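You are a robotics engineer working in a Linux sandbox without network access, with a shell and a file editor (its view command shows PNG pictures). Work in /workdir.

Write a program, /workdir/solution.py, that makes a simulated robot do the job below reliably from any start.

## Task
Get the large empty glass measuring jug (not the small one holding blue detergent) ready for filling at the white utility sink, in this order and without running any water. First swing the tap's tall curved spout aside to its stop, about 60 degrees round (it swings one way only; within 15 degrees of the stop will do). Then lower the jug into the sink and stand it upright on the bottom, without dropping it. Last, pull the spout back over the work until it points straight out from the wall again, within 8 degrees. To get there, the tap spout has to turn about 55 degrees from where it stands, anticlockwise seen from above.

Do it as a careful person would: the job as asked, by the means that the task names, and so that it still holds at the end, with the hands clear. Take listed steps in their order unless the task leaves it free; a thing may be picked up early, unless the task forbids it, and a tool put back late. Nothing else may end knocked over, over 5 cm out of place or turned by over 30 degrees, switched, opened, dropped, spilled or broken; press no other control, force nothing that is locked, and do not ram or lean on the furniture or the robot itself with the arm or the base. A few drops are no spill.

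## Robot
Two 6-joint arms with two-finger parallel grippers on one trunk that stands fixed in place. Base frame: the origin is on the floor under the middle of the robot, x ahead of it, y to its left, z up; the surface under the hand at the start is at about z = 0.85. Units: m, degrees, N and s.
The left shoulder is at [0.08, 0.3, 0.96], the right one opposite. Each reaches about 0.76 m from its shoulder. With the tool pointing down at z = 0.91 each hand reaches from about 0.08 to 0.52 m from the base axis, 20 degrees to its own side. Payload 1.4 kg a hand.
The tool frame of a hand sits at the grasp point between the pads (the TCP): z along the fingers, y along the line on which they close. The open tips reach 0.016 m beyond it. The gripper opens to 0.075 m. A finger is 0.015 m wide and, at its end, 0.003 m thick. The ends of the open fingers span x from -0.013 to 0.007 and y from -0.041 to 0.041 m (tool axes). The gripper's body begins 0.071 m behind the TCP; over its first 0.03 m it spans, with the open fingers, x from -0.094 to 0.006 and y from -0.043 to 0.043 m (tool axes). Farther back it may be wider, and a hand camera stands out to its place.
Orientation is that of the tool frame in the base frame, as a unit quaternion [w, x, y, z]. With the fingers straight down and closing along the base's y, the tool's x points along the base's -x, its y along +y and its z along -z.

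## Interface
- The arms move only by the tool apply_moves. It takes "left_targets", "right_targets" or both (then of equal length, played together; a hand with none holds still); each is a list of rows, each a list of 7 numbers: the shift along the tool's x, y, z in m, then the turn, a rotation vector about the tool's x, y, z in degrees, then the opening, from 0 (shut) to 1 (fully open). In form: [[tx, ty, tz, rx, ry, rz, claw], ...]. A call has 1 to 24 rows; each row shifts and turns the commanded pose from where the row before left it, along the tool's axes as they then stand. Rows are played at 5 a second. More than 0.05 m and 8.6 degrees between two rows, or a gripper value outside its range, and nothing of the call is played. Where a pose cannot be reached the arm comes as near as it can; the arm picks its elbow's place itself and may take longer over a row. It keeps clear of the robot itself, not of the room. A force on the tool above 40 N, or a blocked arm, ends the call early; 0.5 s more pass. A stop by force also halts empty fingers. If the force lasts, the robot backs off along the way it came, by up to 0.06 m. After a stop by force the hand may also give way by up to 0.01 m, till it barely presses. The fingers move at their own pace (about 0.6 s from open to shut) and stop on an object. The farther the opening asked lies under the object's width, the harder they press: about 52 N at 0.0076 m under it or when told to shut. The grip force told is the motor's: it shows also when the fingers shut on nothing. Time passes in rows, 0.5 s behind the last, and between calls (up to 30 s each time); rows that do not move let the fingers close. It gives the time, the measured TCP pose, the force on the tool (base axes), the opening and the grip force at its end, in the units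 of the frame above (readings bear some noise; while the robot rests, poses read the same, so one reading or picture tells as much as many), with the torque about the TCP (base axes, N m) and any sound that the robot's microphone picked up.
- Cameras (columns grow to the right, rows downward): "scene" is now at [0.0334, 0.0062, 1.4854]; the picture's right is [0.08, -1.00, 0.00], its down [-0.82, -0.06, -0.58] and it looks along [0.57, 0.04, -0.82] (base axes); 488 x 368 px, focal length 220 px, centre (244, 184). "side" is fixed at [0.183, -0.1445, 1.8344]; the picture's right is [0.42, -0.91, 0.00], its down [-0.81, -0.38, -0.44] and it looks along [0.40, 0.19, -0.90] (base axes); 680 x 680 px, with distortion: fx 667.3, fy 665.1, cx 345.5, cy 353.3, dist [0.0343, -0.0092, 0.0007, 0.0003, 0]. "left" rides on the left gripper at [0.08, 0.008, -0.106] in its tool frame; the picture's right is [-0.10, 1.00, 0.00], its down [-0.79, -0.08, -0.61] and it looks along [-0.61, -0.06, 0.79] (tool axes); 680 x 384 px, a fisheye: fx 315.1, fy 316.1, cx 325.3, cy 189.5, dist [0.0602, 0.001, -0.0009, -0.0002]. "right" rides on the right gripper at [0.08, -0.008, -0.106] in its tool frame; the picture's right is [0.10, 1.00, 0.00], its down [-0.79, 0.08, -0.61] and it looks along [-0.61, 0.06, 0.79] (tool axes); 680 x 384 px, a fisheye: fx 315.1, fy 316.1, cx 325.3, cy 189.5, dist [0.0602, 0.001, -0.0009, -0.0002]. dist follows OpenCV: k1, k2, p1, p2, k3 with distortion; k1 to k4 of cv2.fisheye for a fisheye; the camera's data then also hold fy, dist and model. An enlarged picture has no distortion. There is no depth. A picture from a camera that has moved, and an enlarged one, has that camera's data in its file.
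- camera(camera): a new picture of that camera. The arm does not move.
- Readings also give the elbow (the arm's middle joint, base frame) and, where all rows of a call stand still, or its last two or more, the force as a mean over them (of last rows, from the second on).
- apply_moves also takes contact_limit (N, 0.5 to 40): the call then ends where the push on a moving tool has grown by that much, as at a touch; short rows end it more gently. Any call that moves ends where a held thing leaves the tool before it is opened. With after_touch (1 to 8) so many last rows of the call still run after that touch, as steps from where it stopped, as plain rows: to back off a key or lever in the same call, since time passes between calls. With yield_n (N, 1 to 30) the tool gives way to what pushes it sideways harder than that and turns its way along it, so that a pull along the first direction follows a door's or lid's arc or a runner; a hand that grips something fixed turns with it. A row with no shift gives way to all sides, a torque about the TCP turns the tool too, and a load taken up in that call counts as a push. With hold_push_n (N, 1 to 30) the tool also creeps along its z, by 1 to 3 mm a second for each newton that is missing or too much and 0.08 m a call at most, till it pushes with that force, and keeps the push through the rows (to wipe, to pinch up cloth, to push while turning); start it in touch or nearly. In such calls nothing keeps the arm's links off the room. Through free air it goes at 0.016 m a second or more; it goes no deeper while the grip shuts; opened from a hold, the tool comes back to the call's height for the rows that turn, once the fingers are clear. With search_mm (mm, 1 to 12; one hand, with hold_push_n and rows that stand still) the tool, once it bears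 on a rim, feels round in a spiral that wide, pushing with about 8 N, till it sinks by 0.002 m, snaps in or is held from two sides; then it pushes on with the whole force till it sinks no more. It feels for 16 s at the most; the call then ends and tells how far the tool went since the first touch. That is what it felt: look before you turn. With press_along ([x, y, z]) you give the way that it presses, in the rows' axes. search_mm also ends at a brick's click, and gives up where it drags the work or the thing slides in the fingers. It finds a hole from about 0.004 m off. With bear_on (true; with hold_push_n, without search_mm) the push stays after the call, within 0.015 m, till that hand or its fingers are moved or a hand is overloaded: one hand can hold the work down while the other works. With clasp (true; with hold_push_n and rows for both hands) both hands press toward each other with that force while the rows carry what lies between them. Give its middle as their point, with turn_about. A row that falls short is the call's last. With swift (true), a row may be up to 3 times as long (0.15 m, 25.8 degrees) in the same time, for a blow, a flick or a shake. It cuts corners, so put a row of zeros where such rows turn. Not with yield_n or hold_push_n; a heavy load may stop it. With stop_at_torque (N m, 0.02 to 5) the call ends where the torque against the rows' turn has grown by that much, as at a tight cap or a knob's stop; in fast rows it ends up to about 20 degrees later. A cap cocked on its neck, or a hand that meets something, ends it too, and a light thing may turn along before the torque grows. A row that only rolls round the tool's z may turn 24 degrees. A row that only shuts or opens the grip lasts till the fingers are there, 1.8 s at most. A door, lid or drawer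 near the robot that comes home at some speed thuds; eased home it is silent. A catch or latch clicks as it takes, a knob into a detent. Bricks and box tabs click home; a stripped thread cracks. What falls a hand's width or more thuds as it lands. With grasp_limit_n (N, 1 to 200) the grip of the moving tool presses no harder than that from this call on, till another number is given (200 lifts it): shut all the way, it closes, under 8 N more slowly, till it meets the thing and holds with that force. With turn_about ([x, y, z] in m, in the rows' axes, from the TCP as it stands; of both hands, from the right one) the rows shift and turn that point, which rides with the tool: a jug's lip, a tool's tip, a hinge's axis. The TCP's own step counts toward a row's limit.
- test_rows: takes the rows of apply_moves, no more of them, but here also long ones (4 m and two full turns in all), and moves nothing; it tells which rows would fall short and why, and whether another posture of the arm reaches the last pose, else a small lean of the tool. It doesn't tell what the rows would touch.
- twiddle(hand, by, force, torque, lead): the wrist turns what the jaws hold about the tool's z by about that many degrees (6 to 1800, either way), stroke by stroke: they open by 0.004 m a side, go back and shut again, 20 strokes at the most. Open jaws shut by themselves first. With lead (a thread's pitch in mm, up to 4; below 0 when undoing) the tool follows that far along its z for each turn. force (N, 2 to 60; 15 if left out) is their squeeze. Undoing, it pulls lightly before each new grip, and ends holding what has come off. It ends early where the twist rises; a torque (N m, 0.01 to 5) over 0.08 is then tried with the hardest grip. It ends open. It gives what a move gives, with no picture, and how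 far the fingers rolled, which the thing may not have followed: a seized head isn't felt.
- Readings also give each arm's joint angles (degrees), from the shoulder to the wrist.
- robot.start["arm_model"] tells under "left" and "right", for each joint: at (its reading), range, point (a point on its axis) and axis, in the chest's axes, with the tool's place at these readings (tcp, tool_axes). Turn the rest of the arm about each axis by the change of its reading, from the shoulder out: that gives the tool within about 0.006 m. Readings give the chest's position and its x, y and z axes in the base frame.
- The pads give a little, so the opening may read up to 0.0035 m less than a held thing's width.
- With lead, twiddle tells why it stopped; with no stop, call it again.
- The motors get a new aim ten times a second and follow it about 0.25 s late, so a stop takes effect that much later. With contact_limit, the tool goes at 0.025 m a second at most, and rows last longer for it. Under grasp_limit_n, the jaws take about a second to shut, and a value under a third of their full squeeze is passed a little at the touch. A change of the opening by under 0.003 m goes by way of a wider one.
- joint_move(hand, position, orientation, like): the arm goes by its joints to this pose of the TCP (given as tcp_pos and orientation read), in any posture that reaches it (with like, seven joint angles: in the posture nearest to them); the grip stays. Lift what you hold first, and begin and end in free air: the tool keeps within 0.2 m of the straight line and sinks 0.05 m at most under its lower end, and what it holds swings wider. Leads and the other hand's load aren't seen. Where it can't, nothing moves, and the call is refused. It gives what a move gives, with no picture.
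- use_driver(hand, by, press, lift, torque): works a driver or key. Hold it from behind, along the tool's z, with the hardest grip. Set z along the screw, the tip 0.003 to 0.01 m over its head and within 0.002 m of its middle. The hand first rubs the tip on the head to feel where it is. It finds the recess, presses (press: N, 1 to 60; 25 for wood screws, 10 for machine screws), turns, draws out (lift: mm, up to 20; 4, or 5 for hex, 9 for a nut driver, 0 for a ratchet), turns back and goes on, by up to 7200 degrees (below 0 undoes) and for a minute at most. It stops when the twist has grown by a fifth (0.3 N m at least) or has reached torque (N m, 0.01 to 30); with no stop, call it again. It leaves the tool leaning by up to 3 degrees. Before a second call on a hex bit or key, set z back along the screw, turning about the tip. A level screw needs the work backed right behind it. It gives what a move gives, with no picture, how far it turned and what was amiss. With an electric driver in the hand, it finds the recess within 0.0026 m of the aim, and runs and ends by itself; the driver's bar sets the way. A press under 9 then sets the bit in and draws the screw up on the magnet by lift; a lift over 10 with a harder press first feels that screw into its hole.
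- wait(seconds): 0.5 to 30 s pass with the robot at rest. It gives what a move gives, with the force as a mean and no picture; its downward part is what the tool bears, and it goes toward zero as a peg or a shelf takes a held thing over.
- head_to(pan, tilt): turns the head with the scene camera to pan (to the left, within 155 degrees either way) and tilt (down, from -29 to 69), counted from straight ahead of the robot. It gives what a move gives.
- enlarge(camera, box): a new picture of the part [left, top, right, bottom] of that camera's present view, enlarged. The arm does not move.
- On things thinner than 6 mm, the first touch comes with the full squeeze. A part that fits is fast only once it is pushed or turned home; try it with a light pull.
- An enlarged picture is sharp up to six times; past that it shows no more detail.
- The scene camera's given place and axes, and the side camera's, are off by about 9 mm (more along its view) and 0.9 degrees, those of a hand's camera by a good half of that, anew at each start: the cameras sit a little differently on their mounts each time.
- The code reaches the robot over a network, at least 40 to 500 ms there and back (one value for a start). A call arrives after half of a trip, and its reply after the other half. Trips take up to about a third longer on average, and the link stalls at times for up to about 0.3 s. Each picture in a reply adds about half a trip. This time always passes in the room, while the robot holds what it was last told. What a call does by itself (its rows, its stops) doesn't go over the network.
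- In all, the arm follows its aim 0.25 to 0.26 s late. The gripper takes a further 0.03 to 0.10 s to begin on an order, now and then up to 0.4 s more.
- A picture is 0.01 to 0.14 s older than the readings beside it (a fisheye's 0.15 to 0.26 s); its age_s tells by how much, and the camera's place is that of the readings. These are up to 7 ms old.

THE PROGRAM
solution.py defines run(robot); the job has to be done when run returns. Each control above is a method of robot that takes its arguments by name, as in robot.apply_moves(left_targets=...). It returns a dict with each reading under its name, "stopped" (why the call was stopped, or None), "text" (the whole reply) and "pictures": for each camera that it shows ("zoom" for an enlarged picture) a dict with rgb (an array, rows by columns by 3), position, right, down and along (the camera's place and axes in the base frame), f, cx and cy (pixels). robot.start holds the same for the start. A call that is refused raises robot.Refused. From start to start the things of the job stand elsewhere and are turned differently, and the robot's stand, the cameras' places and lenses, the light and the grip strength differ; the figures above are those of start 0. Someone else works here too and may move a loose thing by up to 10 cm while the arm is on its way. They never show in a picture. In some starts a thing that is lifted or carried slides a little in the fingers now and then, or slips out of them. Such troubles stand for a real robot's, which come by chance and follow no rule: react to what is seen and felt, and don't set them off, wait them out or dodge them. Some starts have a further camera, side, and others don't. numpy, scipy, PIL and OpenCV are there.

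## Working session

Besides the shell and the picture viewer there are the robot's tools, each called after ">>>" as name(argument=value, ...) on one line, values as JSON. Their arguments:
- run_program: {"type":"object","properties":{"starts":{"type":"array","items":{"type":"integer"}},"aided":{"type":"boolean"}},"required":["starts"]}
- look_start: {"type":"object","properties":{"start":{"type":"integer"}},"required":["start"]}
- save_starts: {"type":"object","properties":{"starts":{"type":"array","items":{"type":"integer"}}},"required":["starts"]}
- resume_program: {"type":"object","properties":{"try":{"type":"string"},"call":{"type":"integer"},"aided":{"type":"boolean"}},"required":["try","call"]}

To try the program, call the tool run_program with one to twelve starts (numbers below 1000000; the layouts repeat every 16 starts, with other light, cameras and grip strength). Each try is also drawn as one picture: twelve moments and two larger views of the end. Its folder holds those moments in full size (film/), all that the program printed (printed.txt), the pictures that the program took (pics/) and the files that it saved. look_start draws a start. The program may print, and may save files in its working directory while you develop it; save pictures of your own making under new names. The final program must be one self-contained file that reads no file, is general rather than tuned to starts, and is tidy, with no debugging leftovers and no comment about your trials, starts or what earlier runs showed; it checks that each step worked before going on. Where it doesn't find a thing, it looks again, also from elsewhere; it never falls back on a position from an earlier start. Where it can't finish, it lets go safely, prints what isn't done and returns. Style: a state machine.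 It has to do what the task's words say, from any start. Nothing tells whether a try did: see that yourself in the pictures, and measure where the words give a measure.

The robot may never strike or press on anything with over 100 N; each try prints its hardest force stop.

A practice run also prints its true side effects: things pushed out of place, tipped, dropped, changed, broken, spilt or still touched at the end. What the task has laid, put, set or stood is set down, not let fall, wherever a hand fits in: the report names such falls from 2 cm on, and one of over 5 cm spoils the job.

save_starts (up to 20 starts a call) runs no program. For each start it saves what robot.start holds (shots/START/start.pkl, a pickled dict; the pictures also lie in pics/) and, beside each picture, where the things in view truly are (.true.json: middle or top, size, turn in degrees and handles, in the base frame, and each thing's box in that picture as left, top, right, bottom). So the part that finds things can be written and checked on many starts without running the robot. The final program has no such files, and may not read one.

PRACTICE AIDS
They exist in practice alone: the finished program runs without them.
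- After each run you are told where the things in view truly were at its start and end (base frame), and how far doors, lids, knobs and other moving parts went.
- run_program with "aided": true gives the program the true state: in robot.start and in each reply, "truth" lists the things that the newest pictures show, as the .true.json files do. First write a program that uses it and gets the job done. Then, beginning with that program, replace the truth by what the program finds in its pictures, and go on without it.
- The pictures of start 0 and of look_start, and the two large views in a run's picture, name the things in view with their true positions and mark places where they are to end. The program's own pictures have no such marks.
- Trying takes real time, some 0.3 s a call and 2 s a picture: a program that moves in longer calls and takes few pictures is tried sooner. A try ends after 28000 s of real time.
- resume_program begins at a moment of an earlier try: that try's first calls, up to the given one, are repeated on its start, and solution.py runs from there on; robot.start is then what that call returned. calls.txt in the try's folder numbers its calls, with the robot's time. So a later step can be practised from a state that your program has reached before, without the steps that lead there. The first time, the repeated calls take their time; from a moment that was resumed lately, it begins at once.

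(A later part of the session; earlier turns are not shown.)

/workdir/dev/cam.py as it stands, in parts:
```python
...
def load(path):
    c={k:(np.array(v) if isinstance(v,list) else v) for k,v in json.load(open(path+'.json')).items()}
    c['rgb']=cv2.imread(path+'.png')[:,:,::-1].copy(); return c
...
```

View /workdir/runs/015_start111/film.png

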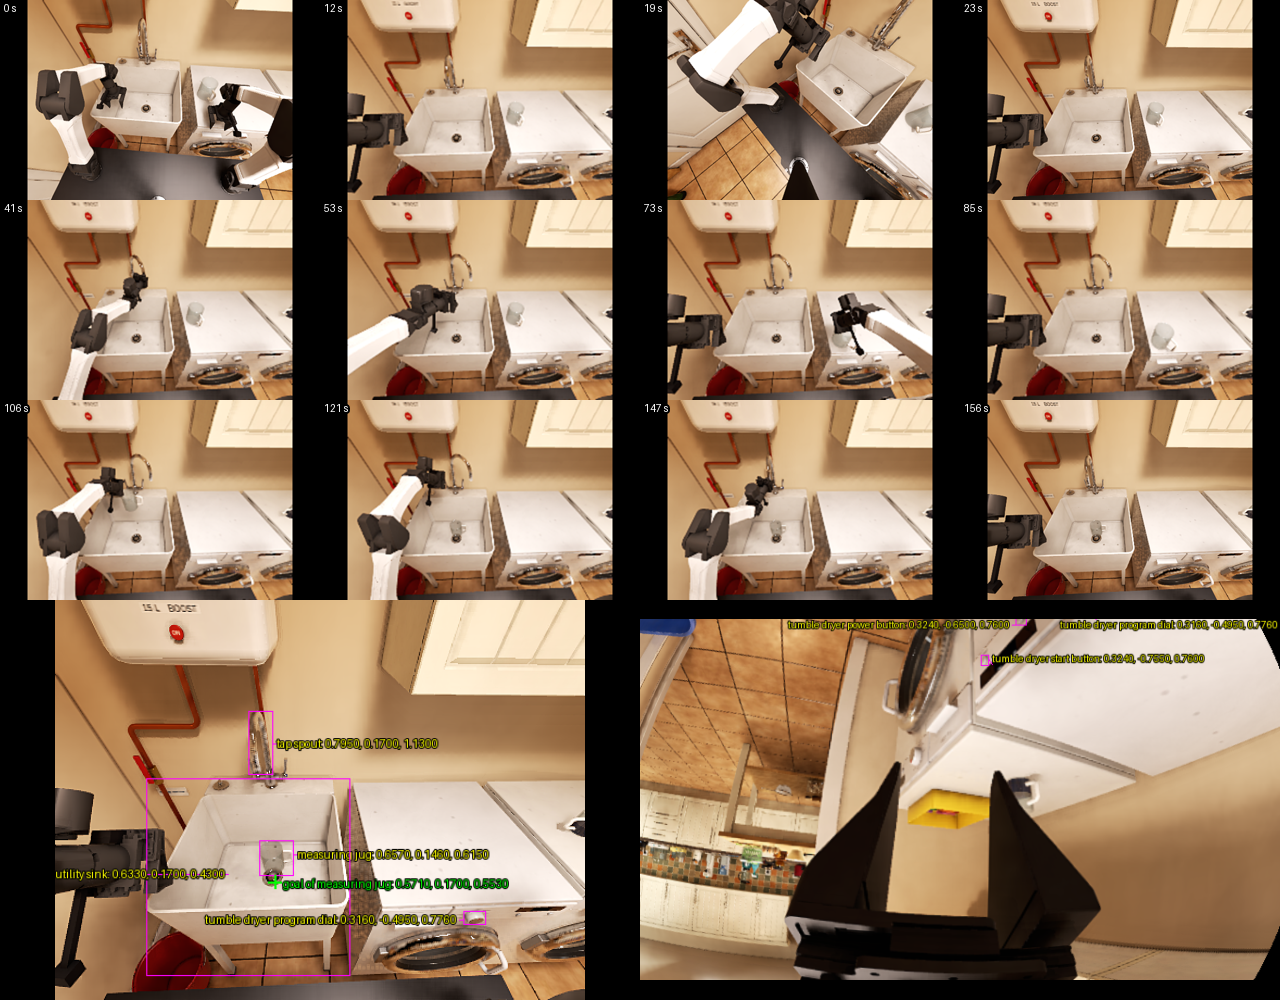

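View /workdir/runs/015_start109/film.png

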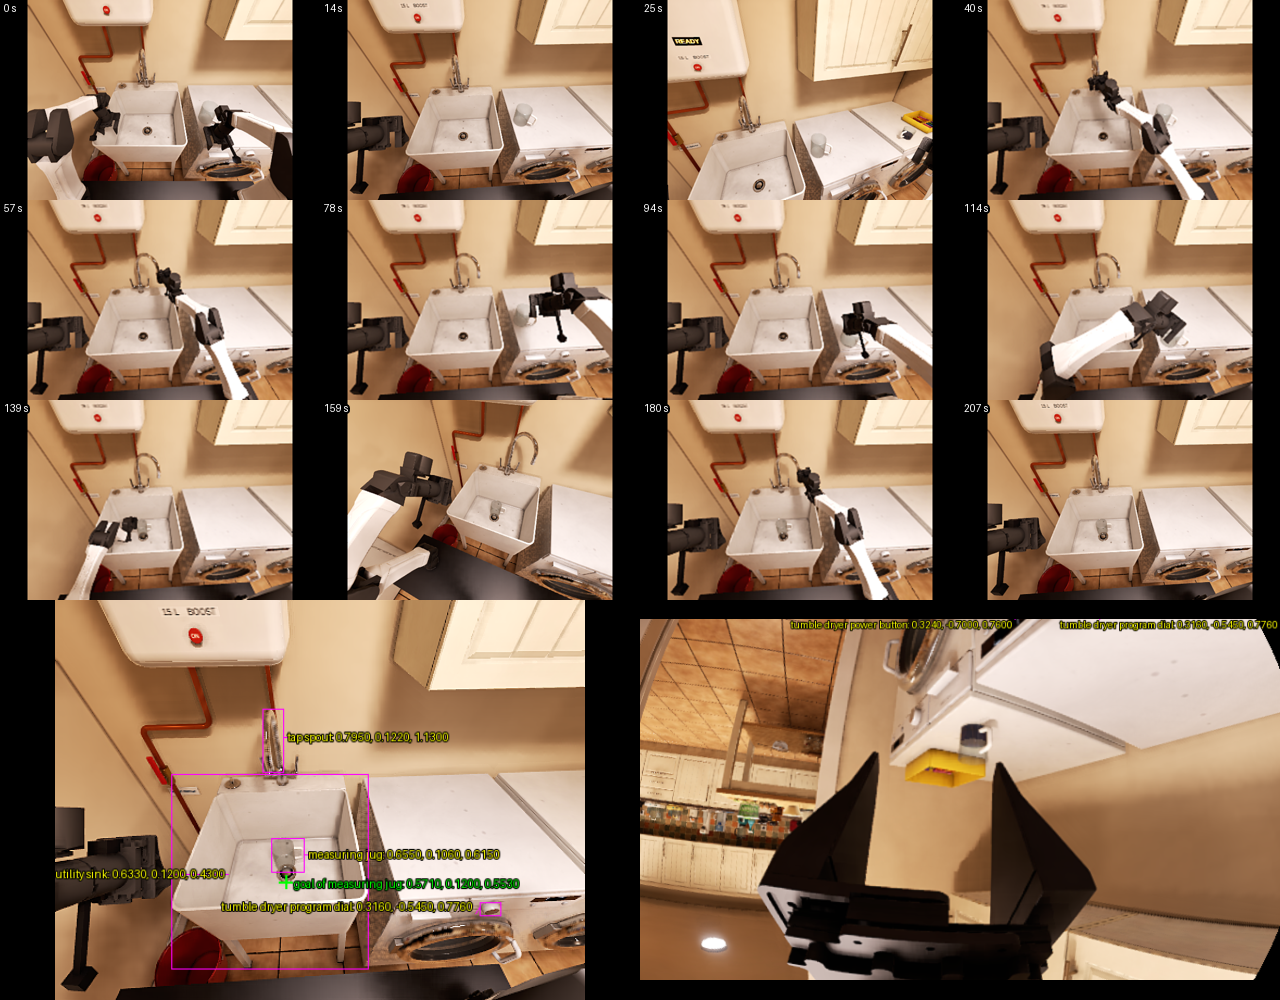

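>>> run_program(starts=[112,113,114,115,116,117,118,119,120,121,122,123], aided=false)

```text
start 112: the program ran to its end; ended at 148 s after 94 calls; force stops 0; side effects: none; picture: runs/016_start112/film.png
truly, at the start (base frame, m): tap spout middle [0.795, 0.22, 1.13], turned to 0.0 degrees (shut 0.0, open 60.0); measuring jug middle [0.427, -0.293, 0.915], turned -146.0 degrees; utility sink middle [0.633, 0.22, 0.43], turned -90.0 degrees; tumble dryer program dial middle [0.316, -0.445, 0.776], turned to -0.0 degrees (shut 0.0, open 315.0); tumble dryer water tank middle [0.398, -0.262, 0.768], slid to 0.0 (shut 0.0, open 0.2); tumble dryer power button middle [0.324, -0.6, 0.76], slid to -0.0 (shut 0.0, open 0.002); tumble dryer start button middle [0.324, -0.705, 0.76], slid to -0.0 (shut 0.0, open 0.002); tumble dryer door middle [0.323, -0.452, 0.442], turned to 0.0 degrees (shut 0.0, open 130.0)
truly, at the end (base frame, m): tap spout middle [0.795, 0.222, 1.13], turned to -1.3 degrees (shut 0.0, open 60.0); measuring jug middle [0.663, 0.207, 0.615], turned -66.0 degrees; utility sink middle [0.633, 0.22, 0.43], turned -90.0 degrees; tumble dryer program dial middle [0.316, -0.445, 0.776], turned to -0.0 degrees (shut 0.0, open 315.0); tumble dryer power button middle [0.324, -0.6, 0.76], slid to -0.0 (shut 0.0, open 0.002); tumble dryer start button middle [0.324, -0.705, 0.76], slid to -0.0 (shut 0.0, open 0.002)
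truly, parts that move: tap spout turns from 0 (shut) to 60 (open) degrees: 0 at the start, -1.4 to 57.8 on the way, -1.3 at the end; tumble dryer program dial turns from 0 (shut) to 315 (open) degrees: -0 at the start, -0 to -0 on the way, -0 at the end; tumble dryer water tank slides from 0 (shut) to 200 (open) mm: 0 at the start, 0 to 0 on the way, 0 at the end; tumble dryer power button slides from 0 (shut) to 2 (open) mm: -0 at the start, -0 to -0 on the way, -0 at the end; tumble dryer start button slides from 0 (shut) to 2 (open) mm: -0 at the start, -0 to -0 on the way, -0 at the end; tumble dryer door turns from 0 (shut) to 130 (open) degrees: 0 at the start, 0 to 0 on the way, 0 at the end; hot tap turns from 0 (shut) to 85 (open) degrees: 0 at the start, 0 to 0 on the way, 0 at the end; cold tap turns from 0 (shut) to 85 (open) degrees: -0 at the start, -0 to -0 on the way, -0 at the end
The spout stands 57 degrees aside.
The jug stands upright in the sink.
The spout is back, 2 degrees from straight out. The job is done.

start 113: the program ran to its end; ended at 168 s after 94 calls; force stops 0; side effects: none; picture: runs/016_start113/film.png
truly, at the start (base frame, m): tap spout middle [0.795, 0.22, 1.13], turned to 0.0 degrees (shut 0.0, open 60.0); measuring jug middle [0.576, -0.315, 0.915], turned -23.0 degrees; utility sink middle [0.633, 0.22, 0.43], turned -90.0 degrees; tumble dryer water tank middle [0.398, -0.262, 0.768], slid to 0.0 (shut 0.0, open 0.2); tumble dryer program dial middle [0.316, -0.445, 0.776], turned to -0.0 degrees (shut 0.0, open 315.0); tumble dryer power button middle [0.324, -0.6, 0.76], slid to -0.0 (shut 0.0, open 0.002)
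truly, at the end (base frame, m): tap spout middle [0.795, 0.22, 1.13], turned to 0.0 degrees (shut 0.0, open 60.0); measuring jug middle [0.652, 0.234, 0.615], turned 61.0 degrees; utility sink middle [0.633, 0.22, 0.43], turned -90.0 degrees; tumble dryer program dial middle [0.316, -0.445, 0.776], turned to -0.0 degrees (shut 0.0, open 315.0); tumble dryer power button middle [0.324, -0.6, 0.76], slid to -0.0 (shut 0.0, open 0.002); tumble dryer start button middle [0.324, -0.705, 0.76], slid to -0.0 (shut 0.0, open 0.002)
truly, parts that move: tap spout turns from 0 (shut) to 60 (open) degrees: 0 at the start, -1.3 to 53.1 on the way, 0 at the end; tumble dryer water tank slides from 0 (shut) to 200 (open) mm: 0 at the start, 0 to 0 on the way, 0 at the end; tumble dryer program dial turns from 0 (shut) to 315 (open) degrees: -0 at the start, -0 to -0 on the way, -0 at the end; tumble dryer power button slides from 0 (shut) to 2 (open) mm: -0 at the start, -0 to -0 on the way, -0 at the end; tumble dryer start button slides from 0 (shut) to 2 (open) mm: -0 at the start, -0 to -0 on the way, -0 at the end; hot tap turns from 0 (shut) to 85 (open) degrees: 0 at the start, 0 to 0 on the way, 0 at the end; cold tap turns from 0 (shut) to 85 (open) degrees: -0 at the start, -0 to -0 on the way, -0 at the end; boost button slides from 0 (shut) to 3 (open) mm: -0 at the start, -0 to -0 on the way, -0 at the end
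The spout stands 53 degrees aside.
The jug stands upright in the sink.
The spout is back, 0 degrees from straight out. The job is done.

start 114: the program ran to its end; ended at 174 s after 104 calls; force stops 0; side effects: none; picture: runs/016_start114/film.png
truly, at the start (base frame, m): tap spout middle [0.795, 0.27, 1.13], turned to 0.0 degrees (shut 0.0, open 60.0); measuring jug middle [0.49, -0.209, 0.915], turned 100.0 degrees; utility sink middle [0.633, 0.27, 0.43], turned -90.0 degrees; tumble dryer program dial middle [0.316, -0.395, 0.776], turned to -0.0 degrees (shut 0.0, open 315.0); tumble dryer water tank middle [0.398, -0.212, 0.768], slid to 0.0 (shut 0.0, open 0.2); tumble dryer power button middle [0.324, -0.55, 0.76], slid to -0.0 (shut 0.0, open 0.002); tumble dryer start button middle [0.324, -0.655, 0.76], slid to -0.0 (shut 0.0, open 0.002)
truly, at the end (base frame, m): tap spout middle [0.795, 0.275, 1.13], turned to -3.8 degrees (shut 0.0, open 60.0); measuring jug middle [0.628, 0.278, 0.615], turned 140.0 degrees; utility sink middle [0.633, 0.27, 0.43], turned -90.0 degrees; tumble dryer power button middle [0.324, -0.55, 0.76], slid to -0.0 (shut 0.0, open 0.002); tumble dryer start button middle [0.324, -0.655, 0.76], slid to -0.0 (shut 0.0, open 0.002); tumble dryer program dial middle [0.316, -0.395, 0.776], turned to -0.0 degrees (shut 0.0, open 315.0)
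truly, parts that move: tap spout turns from 0 (shut) to 60 (open) degrees: 0 at the start, -3.9 to 59.7 on the way, -3.8 at the end; tumble dryer program dial turns from 0 (shut) to 315 (open) degrees: -0 at the start, -0 to -0 on the way, -0 at the end; tumble dryer water tank slides from 0 (shut) to 200 (open) mm: 0 at the start, 0 to 0 on the way, 0 at the end; tumble dryer power button slides from 0 (shut) to 2 (open) mm: -0 at the start, -0 to -0 on the way, -0 at the end; tumble dryer start button slides from 0 (shut) to 2 (open) mm: -0 at the start, -0 to -0 on the way, -0 at the end; cold tap turns from 0 (shut) to 85 (open) degrees: -0 at the start, -0 to -0 on the way, -0 at the end; hot tap turns from 0 (shut) to 85 (open) degrees: 0 at the start, 0 to 0 on the way, 0 at the end; boost button slides from 0 (shut) to 3 (open) mm: -0 at the start, -0 to -0 on the way, -0 at the end
The spout stands 59 degrees aside.
The jug stands upright in the sink.
The spout is back, 4 degrees from straight out. The job is done.

start 115: the program ran to its end; ended at 165 s after 103 calls; force stops 0; side effects: none; picture: runs/016_start115/film.png
truly, at the start (base frame, m): tap spout middle [0.795, 0.27, 1.13], turned to 0.0 degrees (shut 0.0, open 60.0); measuring jug middle [0.674, -0.21, 0.915], turned -13.0 degrees; utility sink middle [0.633, 0.27, 0.43], turned -90.0 degrees; tumble dryer water tank middle [0.398, -0.212, 0.768], slid to 0.0 (shut 0.0, open 0.2); tumble dryer program dial middle [0.316, -0.395, 0.776], turned to -0.0 degrees (shut 0.0, open 315.0); tumble dryer power button middle [0.324, -0.55, 0.76], slid to -0.0 (shut 0.0, open 0.002); tumble dryer start button middle [0.324, -0.655, 0.76], slid to -0.0 (shut 0.0, open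 0.002)
truly, at the end (base frame, m): tap spout middle [0.795, 0.269, 1.13], turned to 0.9 degrees (shut 0.0, open 60.0); measuring jug middle [0.647, 0.268, 0.615], turned 66.0 degrees; utility sink middle [0.633, 0.27, 0.43], turned -90.0 degrees; tumble dryer power button middle [0.324, -0.55, 0.76], slid to -0.0 (shut 0.0, open 0.002); tumble dryer start button middle [0.324, -0.655, 0.76], slid to -0.0 (shut 0.0, open 0.002); tumble dryer program dial middle [0.316, -0.395, 0.776], turned to -0.0 degrees (shut 0.0, open 315.0); detergent jug middle [0.43, -0.841, 0.893], turned 90.0 degrees
truly, parts that move: tap spout turns from 0 (shut) to 60 (open) degrees: 0 at the start, -1.1 to 54.6 on the way, 0.9 at the end; tumble dryer water tank slides from 0 (shut) to 200 (open) mm: 0 at the start, 0 to 0 on the way, 0 at the end; tumble dryer program dial turns from 0 (shut) to 315 (open) degrees: -0 at the start, -0 to -0 on the way, -0 at the end; tumble dryer power button slides from 0 (shut) to 2 (open) mm: -0 at the start, -0 to -0 on the way, -0 at the end; tumble dryer start button slides from 0 (shut) to 2 (open) mm: -0 at the start, -0 to -0 on the way, -0 at the end; hot tap turns from 0 (shut) to 85 (open) degrees: 0 at the start, 0 to 0 on the way, 0 at the end; cold tap turns from 0 (shut) to 85 (open) degrees: -0 at the start, -0 to -0 on the way, -0 at the end; boost button slides from 0 (shut) to 3 (open) mm: -0 at the start, -0 to -0 on the way, -0 at the end
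The spout stands 54 degrees aside.
The hand has no hold of the jug; looking for it again.
The jug stands upright in the sink.
The spout is back, 1 degrees from straight out. The job is done.

start 116: the program ran to its end; ended at 142 s after 95 calls; force stops 0; side effects: none; picture: runs/016_start116/film.png
truly, at the start (base frame, m): tap spout middle [0.795, 0.17, 1.13], turned to 0.0 degrees (shut 0.0, open 60.0); measuring jug middle [0.669, -0.387, 0.915], turned 6.0 degrees; utility sink middle [0.633, 0.17, 0.43], turned -90.0 degrees; tumble dryer water tank middle [0.398, -0.312, 0.768], slid to 0.0 (shut 0.0, open 0.2); tumble dryer program dial middle [0.316, -0.495, 0.776], turned to -0.0 degrees (shut 0.0, open 315.0); tumble dryer power button middle [0.324, -0.65, 0.76], slid to -0.0 (shut 0.0, open 0.002)
truly, at the end (base frame, m): tap spout middle [0.795, 0.167, 1.13], turned to 2.5 degrees (shut 0.0, open 60.0); measuring jug middle [0.65, 0.18, 0.615], turned 63.0 degrees; utility sink middle [0.633, 0.17, 0.43], turned -90.0 degrees; tumble dryer program dial middle [0.316, -0.495, 0.776], turned to -0.0 degrees (shut 0.0, open 315.0); tumble dryer power button middle [0.324, -0.65, 0.76], slid to -0.0 (shut 0.0, open 0.002); tumble dryer start button middle [0.324, -0.755, 0.76], slid to -0.0 (shut 0.0, open 0.002)
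truly, parts that move: tap spout turns from 0 (shut) to 60 (open) degrees: 0 at the start, -0.7 to 50.9 on the way, 2.5 at the end; tumble dryer water tank slides from 0 (shut) to 200 (open) mm: 0 at the start, 0 to 0 on the way, 0 at the end; tumble dryer program dial turns from 0 (shut) to 315 (open) degrees: -0 at the start, -0 to -0 on the way, -0 at the end; tumble dryer power button slides from 0 (shut) to 2 (open) mm: -0 at the start, -0 to -0 on the way, -0 at the end; tumble dryer start button slides from 0 (shut) to 2 (open) mm: -0 at the start, -0 to -0 on the way, -0 at the end; hot tap turns from 0 (shut) to 85 (open) degrees: 0 at the start, 0 to 0 on the way, 0 at the end; cold tap turns from 0 (shut) to 85 (open) degrees: -0 at the start, -0 to -0 on the way, -0 at the end; boost button slides from 0 (shut) to 3 (open) mm: -0 at the start, -0 to -0 on the way, -0 at the end
The spout stands 51 degrees aside.
The jug stands upright in the sink.
The spout is back, 2 degrees from straight out. The job is done.

start 117: the program ran to its end; ended at 144 s after 88 calls; force stops 0; side effects: none; picture: runs/016_start117/film.png
truly, at the start (base frame, m): tap spout middle [0.795, 0.22, 1.13], turned to 0.0 degrees (shut 0.0, open 60.0); measuring jug middle [0.428, -0.212, 0.915], turned 125.0 degrees; utility sink middle [0.633, 0.22, 0.43], turned -90.0 degrees; tumble dryer water tank middle [0.398, -0.262, 0.768], slid to 0.0 (shut 0.0, open 0.2); tumble dryer program dial middle [0.316, -0.445, 0.776], turned to -0.0 degrees (shut 0.0, open 315.0)
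truly, at the end (base frame, m): tap spout middle [0.795, 0.219, 1.13], turned to 0.9 degrees (shut 0.0, open 60.0); measuring jug middle [0.631, 0.225, 0.615], turned -178.0 degrees; utility sink middle [0.633, 0.22, 0.43], turned -90.0 degrees; tumble dryer program dial middle [0.316, -0.445, 0.776], turned to -0.0 degrees (shut 0.0, open 315.0); tumble dryer power button middle [0.324, -0.6, 0.76], slid to -0.0 (shut 0.0, open 0.002); tumble dryer start button middle [0.324, -0.705, 0.76], slid to -0.0 (shut 0.0, open 0.002)
truly, parts that move: tap spout turns from 0 (shut) to 60 (open) degrees: 0 at the start, -7.1 to 60 on the way, 0.9 at the end; tumble dryer water tank slides from 0 (shut) to 200 (open) mm: 0 at the start, 0 to 0 on the way, 0 at the end; tumble dryer program dial turns from 0 (shut) to 315 (open) degrees: -0 at the start, -0 to -0 on the way, -0 at the end; tumble dryer power button slides from 0 (shut) to 2 (open) mm: -0 at the start, -0 to -0 on the way, -0 at the end; tumble dryer start button slides from 0 (shut) to 2 (open) mm: -0 at the start, -0 to -0 on the way, -0 at the end; hot tap turns from 0 (shut) to 85 (open) degrees: 0 at the start, 0 to 0 on the way, 0 at the end; cold tap turns from 0 (shut) to 85 (open) degrees: -0 at the start, -0 to -0 on the way, -0 at the end; boost button slides from 0 (shut) to 3 (open) mm: -0 at the start, -0 to -0 on the way, -0 at the end
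The spout stands 59 degrees aside.
The jug stands upright in the sink.
The spout is back, 1 degrees from straight out. The job is done.

start 118: the program ran to its end; ended at 194 s after 114 calls; force stops 0; side effects: none; picture: runs/016_start118/film.png
truly, at the start (base frame, m): tap spout middle [0.795, 0.17, 1.13], turned to 0.0 degrees (shut 0.0, open 60.0); measuring jug middle [0.65, -0.333, 0.915], turned 73.0 degrees; utility sink middle [0.633, 0.17, 0.43], turned -90.0 degrees; tumble dryer water tank middle [0.398, -0.312, 0.768], slid to 0.0 (shut 0.0, open 0.2); tumble dryer program dial middle [0.316, -0.495, 0.776], turned to -0.0 degrees (shut 0.0, open 315.0); tumble dryer power button middle [0.324, -0.65, 0.76], slid to -0.0 (shut 0.0, open 0.002)
truly, at the end (base frame, m): tap spout middle [0.795, 0.168, 1.13], turned to 1.2 degrees (shut 0.0, open 60.0); measuring jug middle [0.629, 0.181, 0.615], turned 120.0 degrees; utility sink middle [0.633, 0.17, 0.43], turned -90.0 degrees; tumble dryer program dial middle [0.316, -0.495, 0.776], turned to -0.0 degrees (shut 0.0, open 315.0); tumble dryer power button middle [0.324, -0.65, 0.76], slid to -0.0 (shut 0.0, open 0.002); tumble dryer start button middle [0.324, -0.755, 0.76], slid to -0.0 (shut 0.0, open 0.002)
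truly, parts that move: tap spout turns from 0 (shut) to 60 (open) degrees: 0 at the start, -1.4 to 52.8 on the way, 1.2 at the end; tumble dryer water tank slides from 0 (shut) to 200 (open) mm: 0 at the start, 0 to 0 on the way, 0 at the end; tumble dryer program dial turns from 0 (shut) to 315 (open) degrees: -0 at the start, -0 to -0 on the way, -0 at the end; tumble dryer power button slides from 0 (shut) to 2 (open) mm: -0 at the start, -0 to -0 on the way, -0 at the end; boost button slides from 0 (shut) to 3 (open) mm: -0 at the start, -0 to -0 on the way, -0 at the end; tumble dryer start button slides from 0 (shut) to 2 (open) mm: -0 at the start, -0 to -0 on the way, -0 at the end; hot tap turns from 0 (shut) to 85 (open) degrees: 0 at the start, 0 to 0 on the way, 0 at the end; cold tap turns from 0 (shut) to 85 (open) degrees: -0 at the start, -0 to -0 on the way, -0 at the end
The spout stands 52 degrees aside.
The hand has no hold of the jug; looking for it again.
The jug stands upright in the sink.
The spout is back, 1 degrees from straight out. The job is done.

start 119: the program ran to its end; ended at 160 s after 106 calls; force stops 0; side effects: none; picture: runs/016_start119/film.png
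truly, at the start (base frame, m): tap spout middle [0.795, 0.22, 1.13], turned to 0.0 degrees (shut 0.0, open 60.0); measuring jug middle [0.493, -0.327, 0.915], turned 74.0 degrees; utility sink middle [0.633, 0.22, 0.43], turned -90.0 degrees; tumble dryer water tank middle [0.398, -0.262, 0.768], slid to 0.0 (shut 0.0, open 0.2); tumble dryer program dial middle [0.316, -0.445, 0.776], turned to -0.0 degrees (shut 0.0, open 315.0); tumble dryer power button middle [0.324, -0.6, 0.76], slid to -0.0 (shut 0.0, open 0.002); tumble dryer start button middle [0.324, -0.705, 0.76], slid to -0.0 (shut 0.0, open 0.002)
truly, at the end (base frame, m): tap spout middle [0.795, 0.219, 1.13], turned to 0.6 degrees (shut 0.0, open 60.0); measuring jug middle [0.635, 0.234, 0.615], turned 132.0 degrees; utility sink middle [0.633, 0.22, 0.43], turned -90.0 degrees; tumble dryer power button middle [0.324, -0.6, 0.76], slid to -0.0 (shut 0.0, open 0.002); tumble dryer program dial middle [0.316, -0.445, 0.776], turned to -0.0 degrees (shut 0.0, open 315.0); tumble dryer start button middle [0.324, -0.705, 0.76], slid to -0.0 (shut 0.0, open 0.002)
truly, parts that move: tap spout turns from 0 (shut) to 60 (open) degrees: 0 at the start, -5.4 to 59.2 on the way, 0.6 at the end; tumble dryer water tank slides from 0 (shut) to 200 (open) mm: 0 at the start, 0 to 0 on the way, 0 at the end; tumble dryer program dial turns from 0 (shut) to 315 (open) degrees: -0 at the start, -0 to -0 on the way, -0 at the end; tumble dryer power button slides from 0 (shut) to 2 (open) mm: -0 at the start, -0 to -0 on the way, -0 at the end; tumble dryer start button slides from 0 (shut) to 2 (open) mm: -0 at the start, -0 to -0 on the way, -0 at the end; hot tap turns from 0 (shut) to 85 (open) degrees: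 0 at the start, 0 to 0 on the way, 0 at the end; cold tap turns from 0 (shut) to 85 (open) degrees: -0 at the start, -0 to -0 on the way, -0 at the end; boost button slides from 0 (shut) to 3 (open) mm: -0 at the start, -0 to -0 on the way, -0 at the end
The spout stands 59 degrees aside.
The jug stands upright in the sink.
The spout is back, 0 degrees from straight out. The job is done.

start 120: the program ran to its end; ended at 153 s after 103 calls; force stops 0; side effects: none; picture: runs/016_start120/film.png
truly, at the start (base frame, m): tap spout middle [0.795, 0.17, 1.13], turned to 0.0 degrees (shut 0.0, open 60.0); measuring jug middle [0.511, -0.365, 0.915], turned 135.0 degrees; utility sink middle [0.633, 0.17, 0.43], turned -90.0 degrees; tumble dryer water tank middle [0.398, -0.312, 0.768], slid to 0.0 (shut 0.0, open 0.2); tumble dryer program dial middle [0.316, -0.495, 0.776], turned to -0.0 degrees (shut 0.0, open 315.0); tumble dryer power button middle [0.324, -0.65, 0.76], slid to -0.0 (shut 0.0, open 0.002)
truly, at the end (base frame, m): tap spout middle [0.795, 0.168, 1.13], turned to 1.7 degrees (shut 0.0, open 60.0); measuring jug middle [0.657, 0.16, 0.615], turned -144.0 degrees; utility sink middle [0.633, 0.17, 0.43], turned -90.0 degrees; tumble dryer program dial middle [0.316, -0.495, 0.776], turned to -0.0 degrees (shut 0.0, open 315.0); tumble dryer power button middle [0.324, -0.65, 0.76], slid to -0.0 (shut 0.0, open 0.002); tumble dryer start button middle [0.324, -0.755, 0.76], slid to -0.0 (shut 0.0, open 0.002)
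truly, parts that move: tap spout turns from 0 (shut) to 60 (open) degrees: 0 at the start, 0 to 49.9 on the way, 1.7 at the end; tumble dryer water tank slides from 0 (shut) to 200 (open) mm: 0 at the start, 0 to 0 on the way, 0 at the end; tumble dryer program dial turns from 0 (shut) to 315 (open) degrees: -0 at the start, -0 to -0 on the way, -0 at the end; tumble dryer power button slides from 0 (shut) to 2 (open) mm: -0 at the start, -0 to -0 on the way, -0 at the end; tumble dryer start button slides from 0 (shut) to 2 (open) mm: -0 at the start, -0 to -0 on the way, -0 at the end; hot tap turns from 0 (shut) to 85 (open) degrees: 0 at the start, 0 to 0 on the way, 0 at the end; cold tap turns from 0 (shut) to 85 (open) degrees: -0 at the start, -0 to -0 on the way, -0 at the end; boost button slides from 0 (shut) to 3 (open) mm: -0 at the start, -0 to -0 on the way, -0 at the end
The spout stands 50 degrees aside.
The jug stands upright in the sink.
The spout is back, 2 degrees from straight out. The job is done.

start 121: the program ran to its end; ended at 167 s after 106 calls; force stops 0; side effects: none; picture: runs/016_start121/film.png
truly, at the start (base frame, m): tap spout middle [0.795, 0.17, 1.13], turned to 0.0 degrees (shut 0.0, open 60.0); measuring jug middle [0.557, -0.361, 0.915], turned -113.0 degrees; utility sink middle [0.633, 0.17, 0.43], turned -90.0 degrees; tumble dryer water tank middle [0.398, -0.312, 0.768], slid to 0.0 (shut 0.0, open 0.2); tumble dryer program dial middle [0.316, -0.495, 0.776], turned to -0.0 degrees (shut 0.0, open 315.0); tumble dryer power button middle [0.324, -0.65, 0.76], slid to -0.0 (shut 0.0, open 0.002)
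truly, at the end (base frame, m): tap spout middle [0.795, 0.165, 1.13], turned to 3.5 degrees (shut 0.0, open 60.0); measuring jug middle [0.665, 0.158, 0.615], turned -37.0 degrees; utility sink middle [0.633, 0.17, 0.43], turned -90.0 degrees; tumble dryer program dial middle [0.316, -0.495, 0.776], turned to -0.0 degrees (shut 0.0, open 315.0); tumble dryer power button middle [0.324, -0.65, 0.76], slid to -0.0 (shut 0.0, open 0.002); tumble dryer start button middle [0.324, -0.755, 0.76], slid to -0.0 (shut 0.0, open 0.002)
truly, parts that move: tap spout turns from 0 (shut) to 60 (open) degrees: 0 at the start, 0 to 57.9 on the way, 3.5 at the end; tumble dryer water tank slides from 0 (shut) to 200 (open) mm: 0 at the start, 0 to 0 on the way, 0 at the end; tumble dryer program dial turns from 0 (shut) to 315 (open) degrees: -0 at the start, -0 to -0 on the way, -0 at the end; tumble dryer power button slides from 0 (shut) to 2 (open) mm: -0 at the start, -0 to -0 on the way, -0 at the end; tumble dryer start button slides from 0 (shut) to 2 (open) mm: -0 at the start, -0 to -0 on the way, -0 at the end; hot tap turns from 0 (shut) to 85 (open) degrees: 0 at the start, 0 to 0 on the way, 0 at the end; cold tap turns from 0 (shut) to 85 (open) degrees: -0 at the start, -0 to -0 on the way, -0 at the end; boost button slides from 0 (shut) to 3 (open) mm: -0 at the start, -0 to -0 on the way, -0 at the end
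The spout stands 56 degrees aside.
The jug stands upright in the sink.
The spout is back, 6 degrees from straight out. The job is done.

start 122: the program ran to its end; ended at 145 s after 95 calls; force stops 0; side effects: none; picture: runs/016_start122/film.png
truly, at the start (base frame, m): tap spout middle [0.795, 0.17, 1.13], turned to 0.0 degrees (shut 0.0, open 60.0); measuring jug middle [0.483, -0.343, 0.915], turned 159.0 degrees; utility sink middle [0.633, 0.17, 0.43], turned -90.0 degrees; tumble dryer water tank middle [0.398, -0.312, 0.768], slid to 0.0 (shut 0.0, open 0.2); tumble dryer program dial middle [0.316, -0.495, 0.776], turned to -0.0 degrees (shut 0.0, open 315.0); tumble dryer power button middle [0.324, -0.65, 0.76], slid to -0.0 (shut 0.0, open 0.002)
truly, at the end (base frame, m): tap spout middle [0.795, 0.167, 1.13], turned to 2.1 degrees (shut 0.0, open 60.0); measuring jug middle [0.62, 0.162, 0.615], turned -148.0 degrees; utility sink middle [0.633, 0.17, 0.43], turned -90.0 degrees; tumble dryer program dial middle [0.316, -0.495, 0.776], turned to -0.0 degrees (shut 0.0, open 315.0); tumble dryer power button middle [0.324, -0.65, 0.76], slid to -0.0 (shut 0.0, open 0.002); tumble dryer start button middle [0.324, -0.755, 0.76], slid to -0.0 (shut 0.0, open 0.002)
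truly, parts that move: tap spout turns from 0 (shut) to 60 (open) degrees: 0 at the start, -0.9 to 50 on the way, 2.1 at the end; tumble dryer water tank slides from 0 (shut) to 200 (open) mm: 0 at the start, 0 to 0 on the way, 0 at the end; tumble dryer program dial turns from 0 (shut) to 315 (open) degrees: -0 at the start, -0 to -0 on the way, -0 at the end; tumble dryer power button slides from 0 (shut) to 2 (open) mm: -0 at the start, -0 to -0 on the way, -0 at the end; tumble dryer start button slides from 0 (shut) to 2 (open) mm: -0 at the start, -0 to -0 on the way, -0 at the end; hot tap turns from 0 (shut) to 85 (open) degrees: 0 at the start, 0 to 0 on the way, 0 at the end; cold tap turns from 0 (shut) to 85 (open) degrees: -0 at the start, -0 to -0 on the way, -0 at the end; boost button slides from 0 (shut) to 3 (open) mm: -0 at the start, -0 to -0 on the way, -0 at the end
The spout stands 50 degrees aside.
The jug stands upright in the sink.
The spout is back, 2 degrees from straight out. The job is done.

start 123: the program ran to its end; ended at 164 s after 105 calls; force stops 0; side effects: none; picture: runs/016_start123/film.png
truly, at the start (base frame, m): tap spout middle [0.795, 0.17, 1.13], turned to 0.0 degrees (shut 0.0, open 60.0); measuring jug middle [0.578, -0.35, 0.915], turned -108.0 degrees; utility sink middle [0.633, 0.17, 0.43], turned -90.0 degrees; tumble dryer water tank middle [0.398, -0.312, 0.768], slid to 0.0 (shut 0.0, open 0.2); tumble dryer program dial middle [0.316, -0.495, 0.776], turned to -0.0 degrees (shut 0.0, open 315.0)
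truly, at the end (base frame, m): tap spout middle [0.795, 0.165, 1.13], turned to 3.4 degrees (shut 0.0, open 60.0); measuring jug middle [0.671, 0.156, 0.615], turned -33.0 degrees; utility sink middle [0.633, 0.17, 0.43], turned -90.0 degrees; tumble dryer program dial middle [0.316, -0.495, 0.776], turned to -0.0 degrees (shut 0.0, open 315.0); tumble dryer power button middle [0.324, -0.65, 0.76], slid to -0.0 (shut 0.0, open 0.002); tumble dryer start button middle [0.324, -0.755, 0.76], slid to -0.0 (shut 0.0, open 0.002)
truly, parts that move: tap spout turns from 0 (shut) to 60 (open) degrees: 0 at the start, 0 to 51.2 on the way, 3.4 at the end; tumble dryer water tank slides from 0 (shut) to 200 (open) mm: 0 at the start, 0 to 0 on the way, 0 at the end; tumble dryer program dial turns from 0 (shut) to 315 (open) degrees: -0 at the start, -0 to -0 on the way, -0 at the end; tumble dryer power button slides from 0 (shut) to 2 (open) mm: -0 at the start, -0 to -0 on the way, -0 at the end; tumble dryer start button slides from 0 (shut) to 2 (open) mm: -0 at the start, -0 to -0 on the way, -0 at the end; hot tap turns from 0 (shut) to 85 (open) degrees: 0 at the start, 0 to 0 on the way, 0 at the end; cold tap turns from 0 (shut) to 85 (open) degrees: -0 at the start, -0 to -0 on the way, -0 at the end; boost button slides from 0 (shut) to 3 (open) mm: -0 at the start, -0 to -0 on the way, -0 at the end
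The spout stands 51 degrees aside.
The hand has no hold of the jug; looking for it again.
The jug stands upright in the sink.
The spout is back, 3 degrees from straight out. The job is done.
```

```bash
cd /workdir && ls shots | head -30 && ls shots/0 shots/0/pics 2>/dev/null; f=$(ls shots/*/pics/*scene*.true.json | head -1); python3 -c "
import json,sys
d=json.load(open('$f'))
print(json.dumps(d,indent=0)[:3500].replace('\n',' '))
"; grep -il goal -r shots start0 --include=*.json | head
```

```text
0
1
10
11
12
13
14
15
2
21
3
4
5
6
7
8
9
shots/0:
pics
start.pkl

shots/0/pics:
000_left.json
000_left.png
000_left.true.json
000_right.json
000_right.png
000_right.true.json
000_scene.json
000_scene.png
000_scene.true.json
000_side.json
000_side.png
000_side.true.json
{ "time_s": 0.0, "things": [ { "name": "tap spout", "centre": [ 0.795, 0.22, 1.13 ], "handles": [ [ 0.683, 0.22, 1.093 ] ], "moves": "turns", "axis": [ 0.0, 0.0, 1.0 ], "pivot": [ 0.873, 0.22, 0.95 ], "now": 0.0, "shut_open": [ 0.0, 60.0 ], "box": [ 191, 33, 215, 101 ] }, { "name": "measuring jug", "centre": [ 0.427, -0.293, 0.915 ], "size": [ 0.144, 0.1, 0.13 ], "yaw": -146.0, "tilt": 0, "foot_top_z": [ 0.85, 0.98 ], "handles": [ [ 0.375, -0.329, 0.921 ] ], "box": [ 326, 170, 377, 220 ] }, { "name": "utility sink", "centre": [ 0.633, 0.22, 0.43 ], "size": [ 0.56, 0.613, 0.86 ], "yaw": -90.0, "tilt": 0, "foot_top_z": [ 0.0, 0.86 ], "box": [ 106, 106, 275, 283 ] }, { "name": "tumble dryer program dial", "centre": [ 0.316, -0.445, 0.776 ], "handles": [ [ 0.314, -0.445, 0.776 ] ], "moves": "turns", "axis": [ 1.0, 0.0, 0.0 ], "pivot": [ 0.326, -0.445, 0.776 ], "now": -0.0, "shut_open": [ 0.0, 315.0 ], "box": [ 380, 248, 399, 259 ] }, { "name": "tumble dryer water tank", "centre": [ 0.398, -0.262, 0.768 ], "handles":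 [ [ 0.302, -0.26, 0.751 ] ], "moves": "slides", "axis": [ -1.0, 0.0, 0.0 ], "now": 0.0, "shut_open": [ 0.0, 0.2 ], "box": [ 298, 236, 370, 258 ] }, { "name": "tumble dryer power button", "centre": [ 0.324, -0.6, 0.76 ], "handles": [ [ 0.322, -0.6, 0.76 ] ], "moves": "slides", "axis": [ 1.0, 0.0, 0.0 ], "now": -0.0, "shut_open": [ 0.0, 0.002 ] }, { "name": "tumble dryer start button", "centre": [ 0.324, -0.705, 0.76 ], "handles": [ [ 0.322, -0.705, 0.76 ] ], "moves": "slides", "axis": [ 1.0, 0.0, 0.0 ], "now": -0.0, "shut_open": [ 0.0, 0.002 ] }, { "name": "tumble dryer door", "centre": [ 0.323, -0.452, 0.442 ], "handles": [ [ 0.248, -0.657, 0.442 ] ], "moves": "turns", "axis": [ 0.0, 0.0, -1.0 ], "pivot": [ 0.314, -0.214, 0.442 ], "now": 0.0, "shut_open": [ 0.0, 130.0 ], "box": [ 294, 261, 413, 300 ] } ] }
```

```bash
cd /workdir && for s in 115 118 123; do echo == $s; ls runs/016_start$s runs/016_start$s/pics | head -40 | tr '\n' ' '; echo; cut -c1-150 runs/016_start$s/calls.txt | sed -n 28,75p; done
```

```text
== 115
runs/016_start115: calls.txt film film.png pics printed.txt solution.py  runs/016_start115/pics: 000_left.json 000_left.png 000_right.json 000_right.png 000_scene.json 000_scene.png 000_side.json 000_side.png 008_scene.json 008_scene.png 009_zoom.json 009_zoom.png 010_zoom.json 010_zoom.png 011_zoom.json 011_zoom.png 014_scene.json 014_scene.png 015_zoom.json 015_zoom.png 017_scene.json 017_scene.png 018_zoom.json 018_zoom.png 020_scene.json 020_scene.png 021_zoom.json 021_zoom.png 045_zoom.json 045_zoom.png 046_zoom.json 
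28 40.5 s apply_moves
29 41.5 s apply_moves
30 42.5 s apply_moves
31 43.5 s apply_moves
32 44.3 s apply_moves
33 45.4 s apply_moves
34 46.8 s apply_moves
35 49.6 s apply_moves
36 52.0 s apply_moves
37 52.1 s enlarge
38 52.5 s enlarge
39 53.0 s enlarge
40 58.8 s apply_moves
41 58.9 s camera
42 61.1 s apply_moves
43 61.2 s enlarge
44 63.1 s apply_moves
45 64.0 s apply_moves
46 66.0 s apply_moves
47 67.8 s apply_moves
48 70.8 s apply_moves
49 72.3 s apply_moves
50 73.5 s apply_moves
51 74.3 s apply_moves
52 76.6 s apply_moves
53 78.2 s apply_moves
54 79.5 s apply_moves
55 84.8 s apply_moves
56 85.0 s enlarge
57 85.6 s enlarge
58 89.8 s apply_moves
59 89.9 s camera
60 92.1 s apply_moves
61 92.2 s enlarge
62 93.3 s apply_moves
63 98.1 s apply_moves
64 98.2 s enlarge
65 98.8 s enlarge
66 103.6 s apply_moves
67 103.7 s camera
68 106.1 s apply_moves
69 106.2 s enlarge
70 108.1 s apply_moves
71 109.0 s apply_moves
72 111.1 s apply_moves
73 113.6 s apply_moves
74 118.6 s apply_moves
75 121.8 s apply_moves
== 118
runs/016_start118: calls.txt film film.png pics printed.txt solution.py  runs/016_start118/pics: 000_left.json 000_left.png 000_right.json 000_right.png 000_scene.json 000_scene.png 000_side.json 000_side.png 008_scene.json 008_scene.png 009_zoom.json 009_zoom.png 010_zoom.json 010_zoom.png 011_zoom.json 011_zoom.png 014_scene.json 014_scene.png 015_zoom.json 015_zoom.png 017_scene.json 017_scene.png 018_zoom.json 018_zoom.png 020_scene.json 020_scene.png 021_zoom.json 021_zoom.png 046_zoom.json 046_zoom.png 062_zoom.json 
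28 42.1 s apply_moves
29 43.7 s apply_moves
30 44.8 s apply_moves
31 46.1 s apply_moves
32 47.0 s apply_moves
33 47.9 s apply_moves
34 48.8 s apply_moves
35 51.1 s apply_moves
36 54.0 s apply_moves
37 56.9 s apply_moves
38 57.0 s enlarge
39 61.6 s apply_moves
40 63.5 s apply_moves
41 68.3 s apply_moves
42 69.4 s apply_moves
43 70.5 s apply_moves
44 71.3 s apply_moves
45 72.2 s apply_moves
46 73.1 s apply_moves
47 75.0 s apply_moves
48 77.8 s apply_moves
49 80.7 s apply_moves
50 80.8 s enlarge
51 81.3 s enlarge
52 81.9 s enlarge
53 86.8 s apply_moves
54 86.9 s camera
55 89.0 s apply_moves
56 89.2 s enlarge
57 90.6 s apply_moves
58 95.4 s apply_moves
59 95.6 s enlarge
60 96.2 s enlarge
61 101.4 s apply_moves
62 101.5 s camera
63 103.7 s apply_moves
64 103.8 s enlarge
65 105.8 s apply_moves
66 106.6 s apply_moves
67 108.7 s apply_moves
68 110.8 s apply_moves
69 114.2 s apply_moves
70 115.5 s apply_moves
71 116.8 s apply_moves
72 117.6 s apply_moves
73 119.1 s apply_moves
74 120.7 s apply_moves
75 122.0 s apply_moves
== 123
runs/016_start123: calls.txt film film.png pics printed.txt solution.py  runs/016_start123/pics: 000_left.json 000_left.png 000_right.json 000_right.png 000_scene.json 000_scene.png 000_side.json 000_side.png 008_scene.json 008_scene.png 009_zoom.json 009_zoom.png 010_zoom.json 010_zoom.png 011_zoom.json 011_zoom.png 014_scene.json 014_scene.png 015_zoom.json 015_zoom.png 017_scene.json 017_scene.png 018_zoom.json 018_zoom.png 020_scene.json 020_scene.png 021_zoom.json 021_zoom.png 047_zoom.json 047_zoom.png 048_zoom.json 
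28 40.1 s apply_moves
29 41.1 s apply_moves
30 42.2 s apply_moves
31 43.2 s apply_moves
32 44.0 s apply_moves
33 44.8 s apply_moves
34 45.6 s apply_moves
35 46.9 s apply_moves
36 48.3 s apply_moves
37 51.1 s apply_moves
38 54.1 s apply_moves
39 54.2 s enlarge
40 54.5 s enlarge
41 54.9 s enlarge
42 59.3 s apply_moves
43 59.4 s camera
44 61.4 s apply_moves
45 61.5 s enlarge
46 62.8 s apply_moves
47 67.8 s apply_moves
48 67.9 s enlarge
49 68.4 s enlarge
50 73.4 s apply_moves
51 73.5 s camera
52 75.5 s apply_moves
53 75.6 s enlarge
54 77.5 s apply_moves
55 78.3 s apply_moves
56 80.3 s apply_moves
57 82.1 s apply_moves
58 84.9 s apply_moves
59 86.3 s apply_moves
60 87.5 s apply_moves
61 88.3 s apply_moves
62 89.7 s apply_moves
63 91.3 s apply_moves
64 92.5 s apply_moves
65 96.8 s apply_moves
66 96.9 s enlarge
67 97.4 s enlarge
68 102.6 s apply_moves
69 102.7 s camera
70 104.9 s apply_moves
71 105.0 s enlarge
72 106.9 s apply_moves
73 107.7 s apply_moves
74 109.9 s apply_moves
75 112.3 s apply_moves
```

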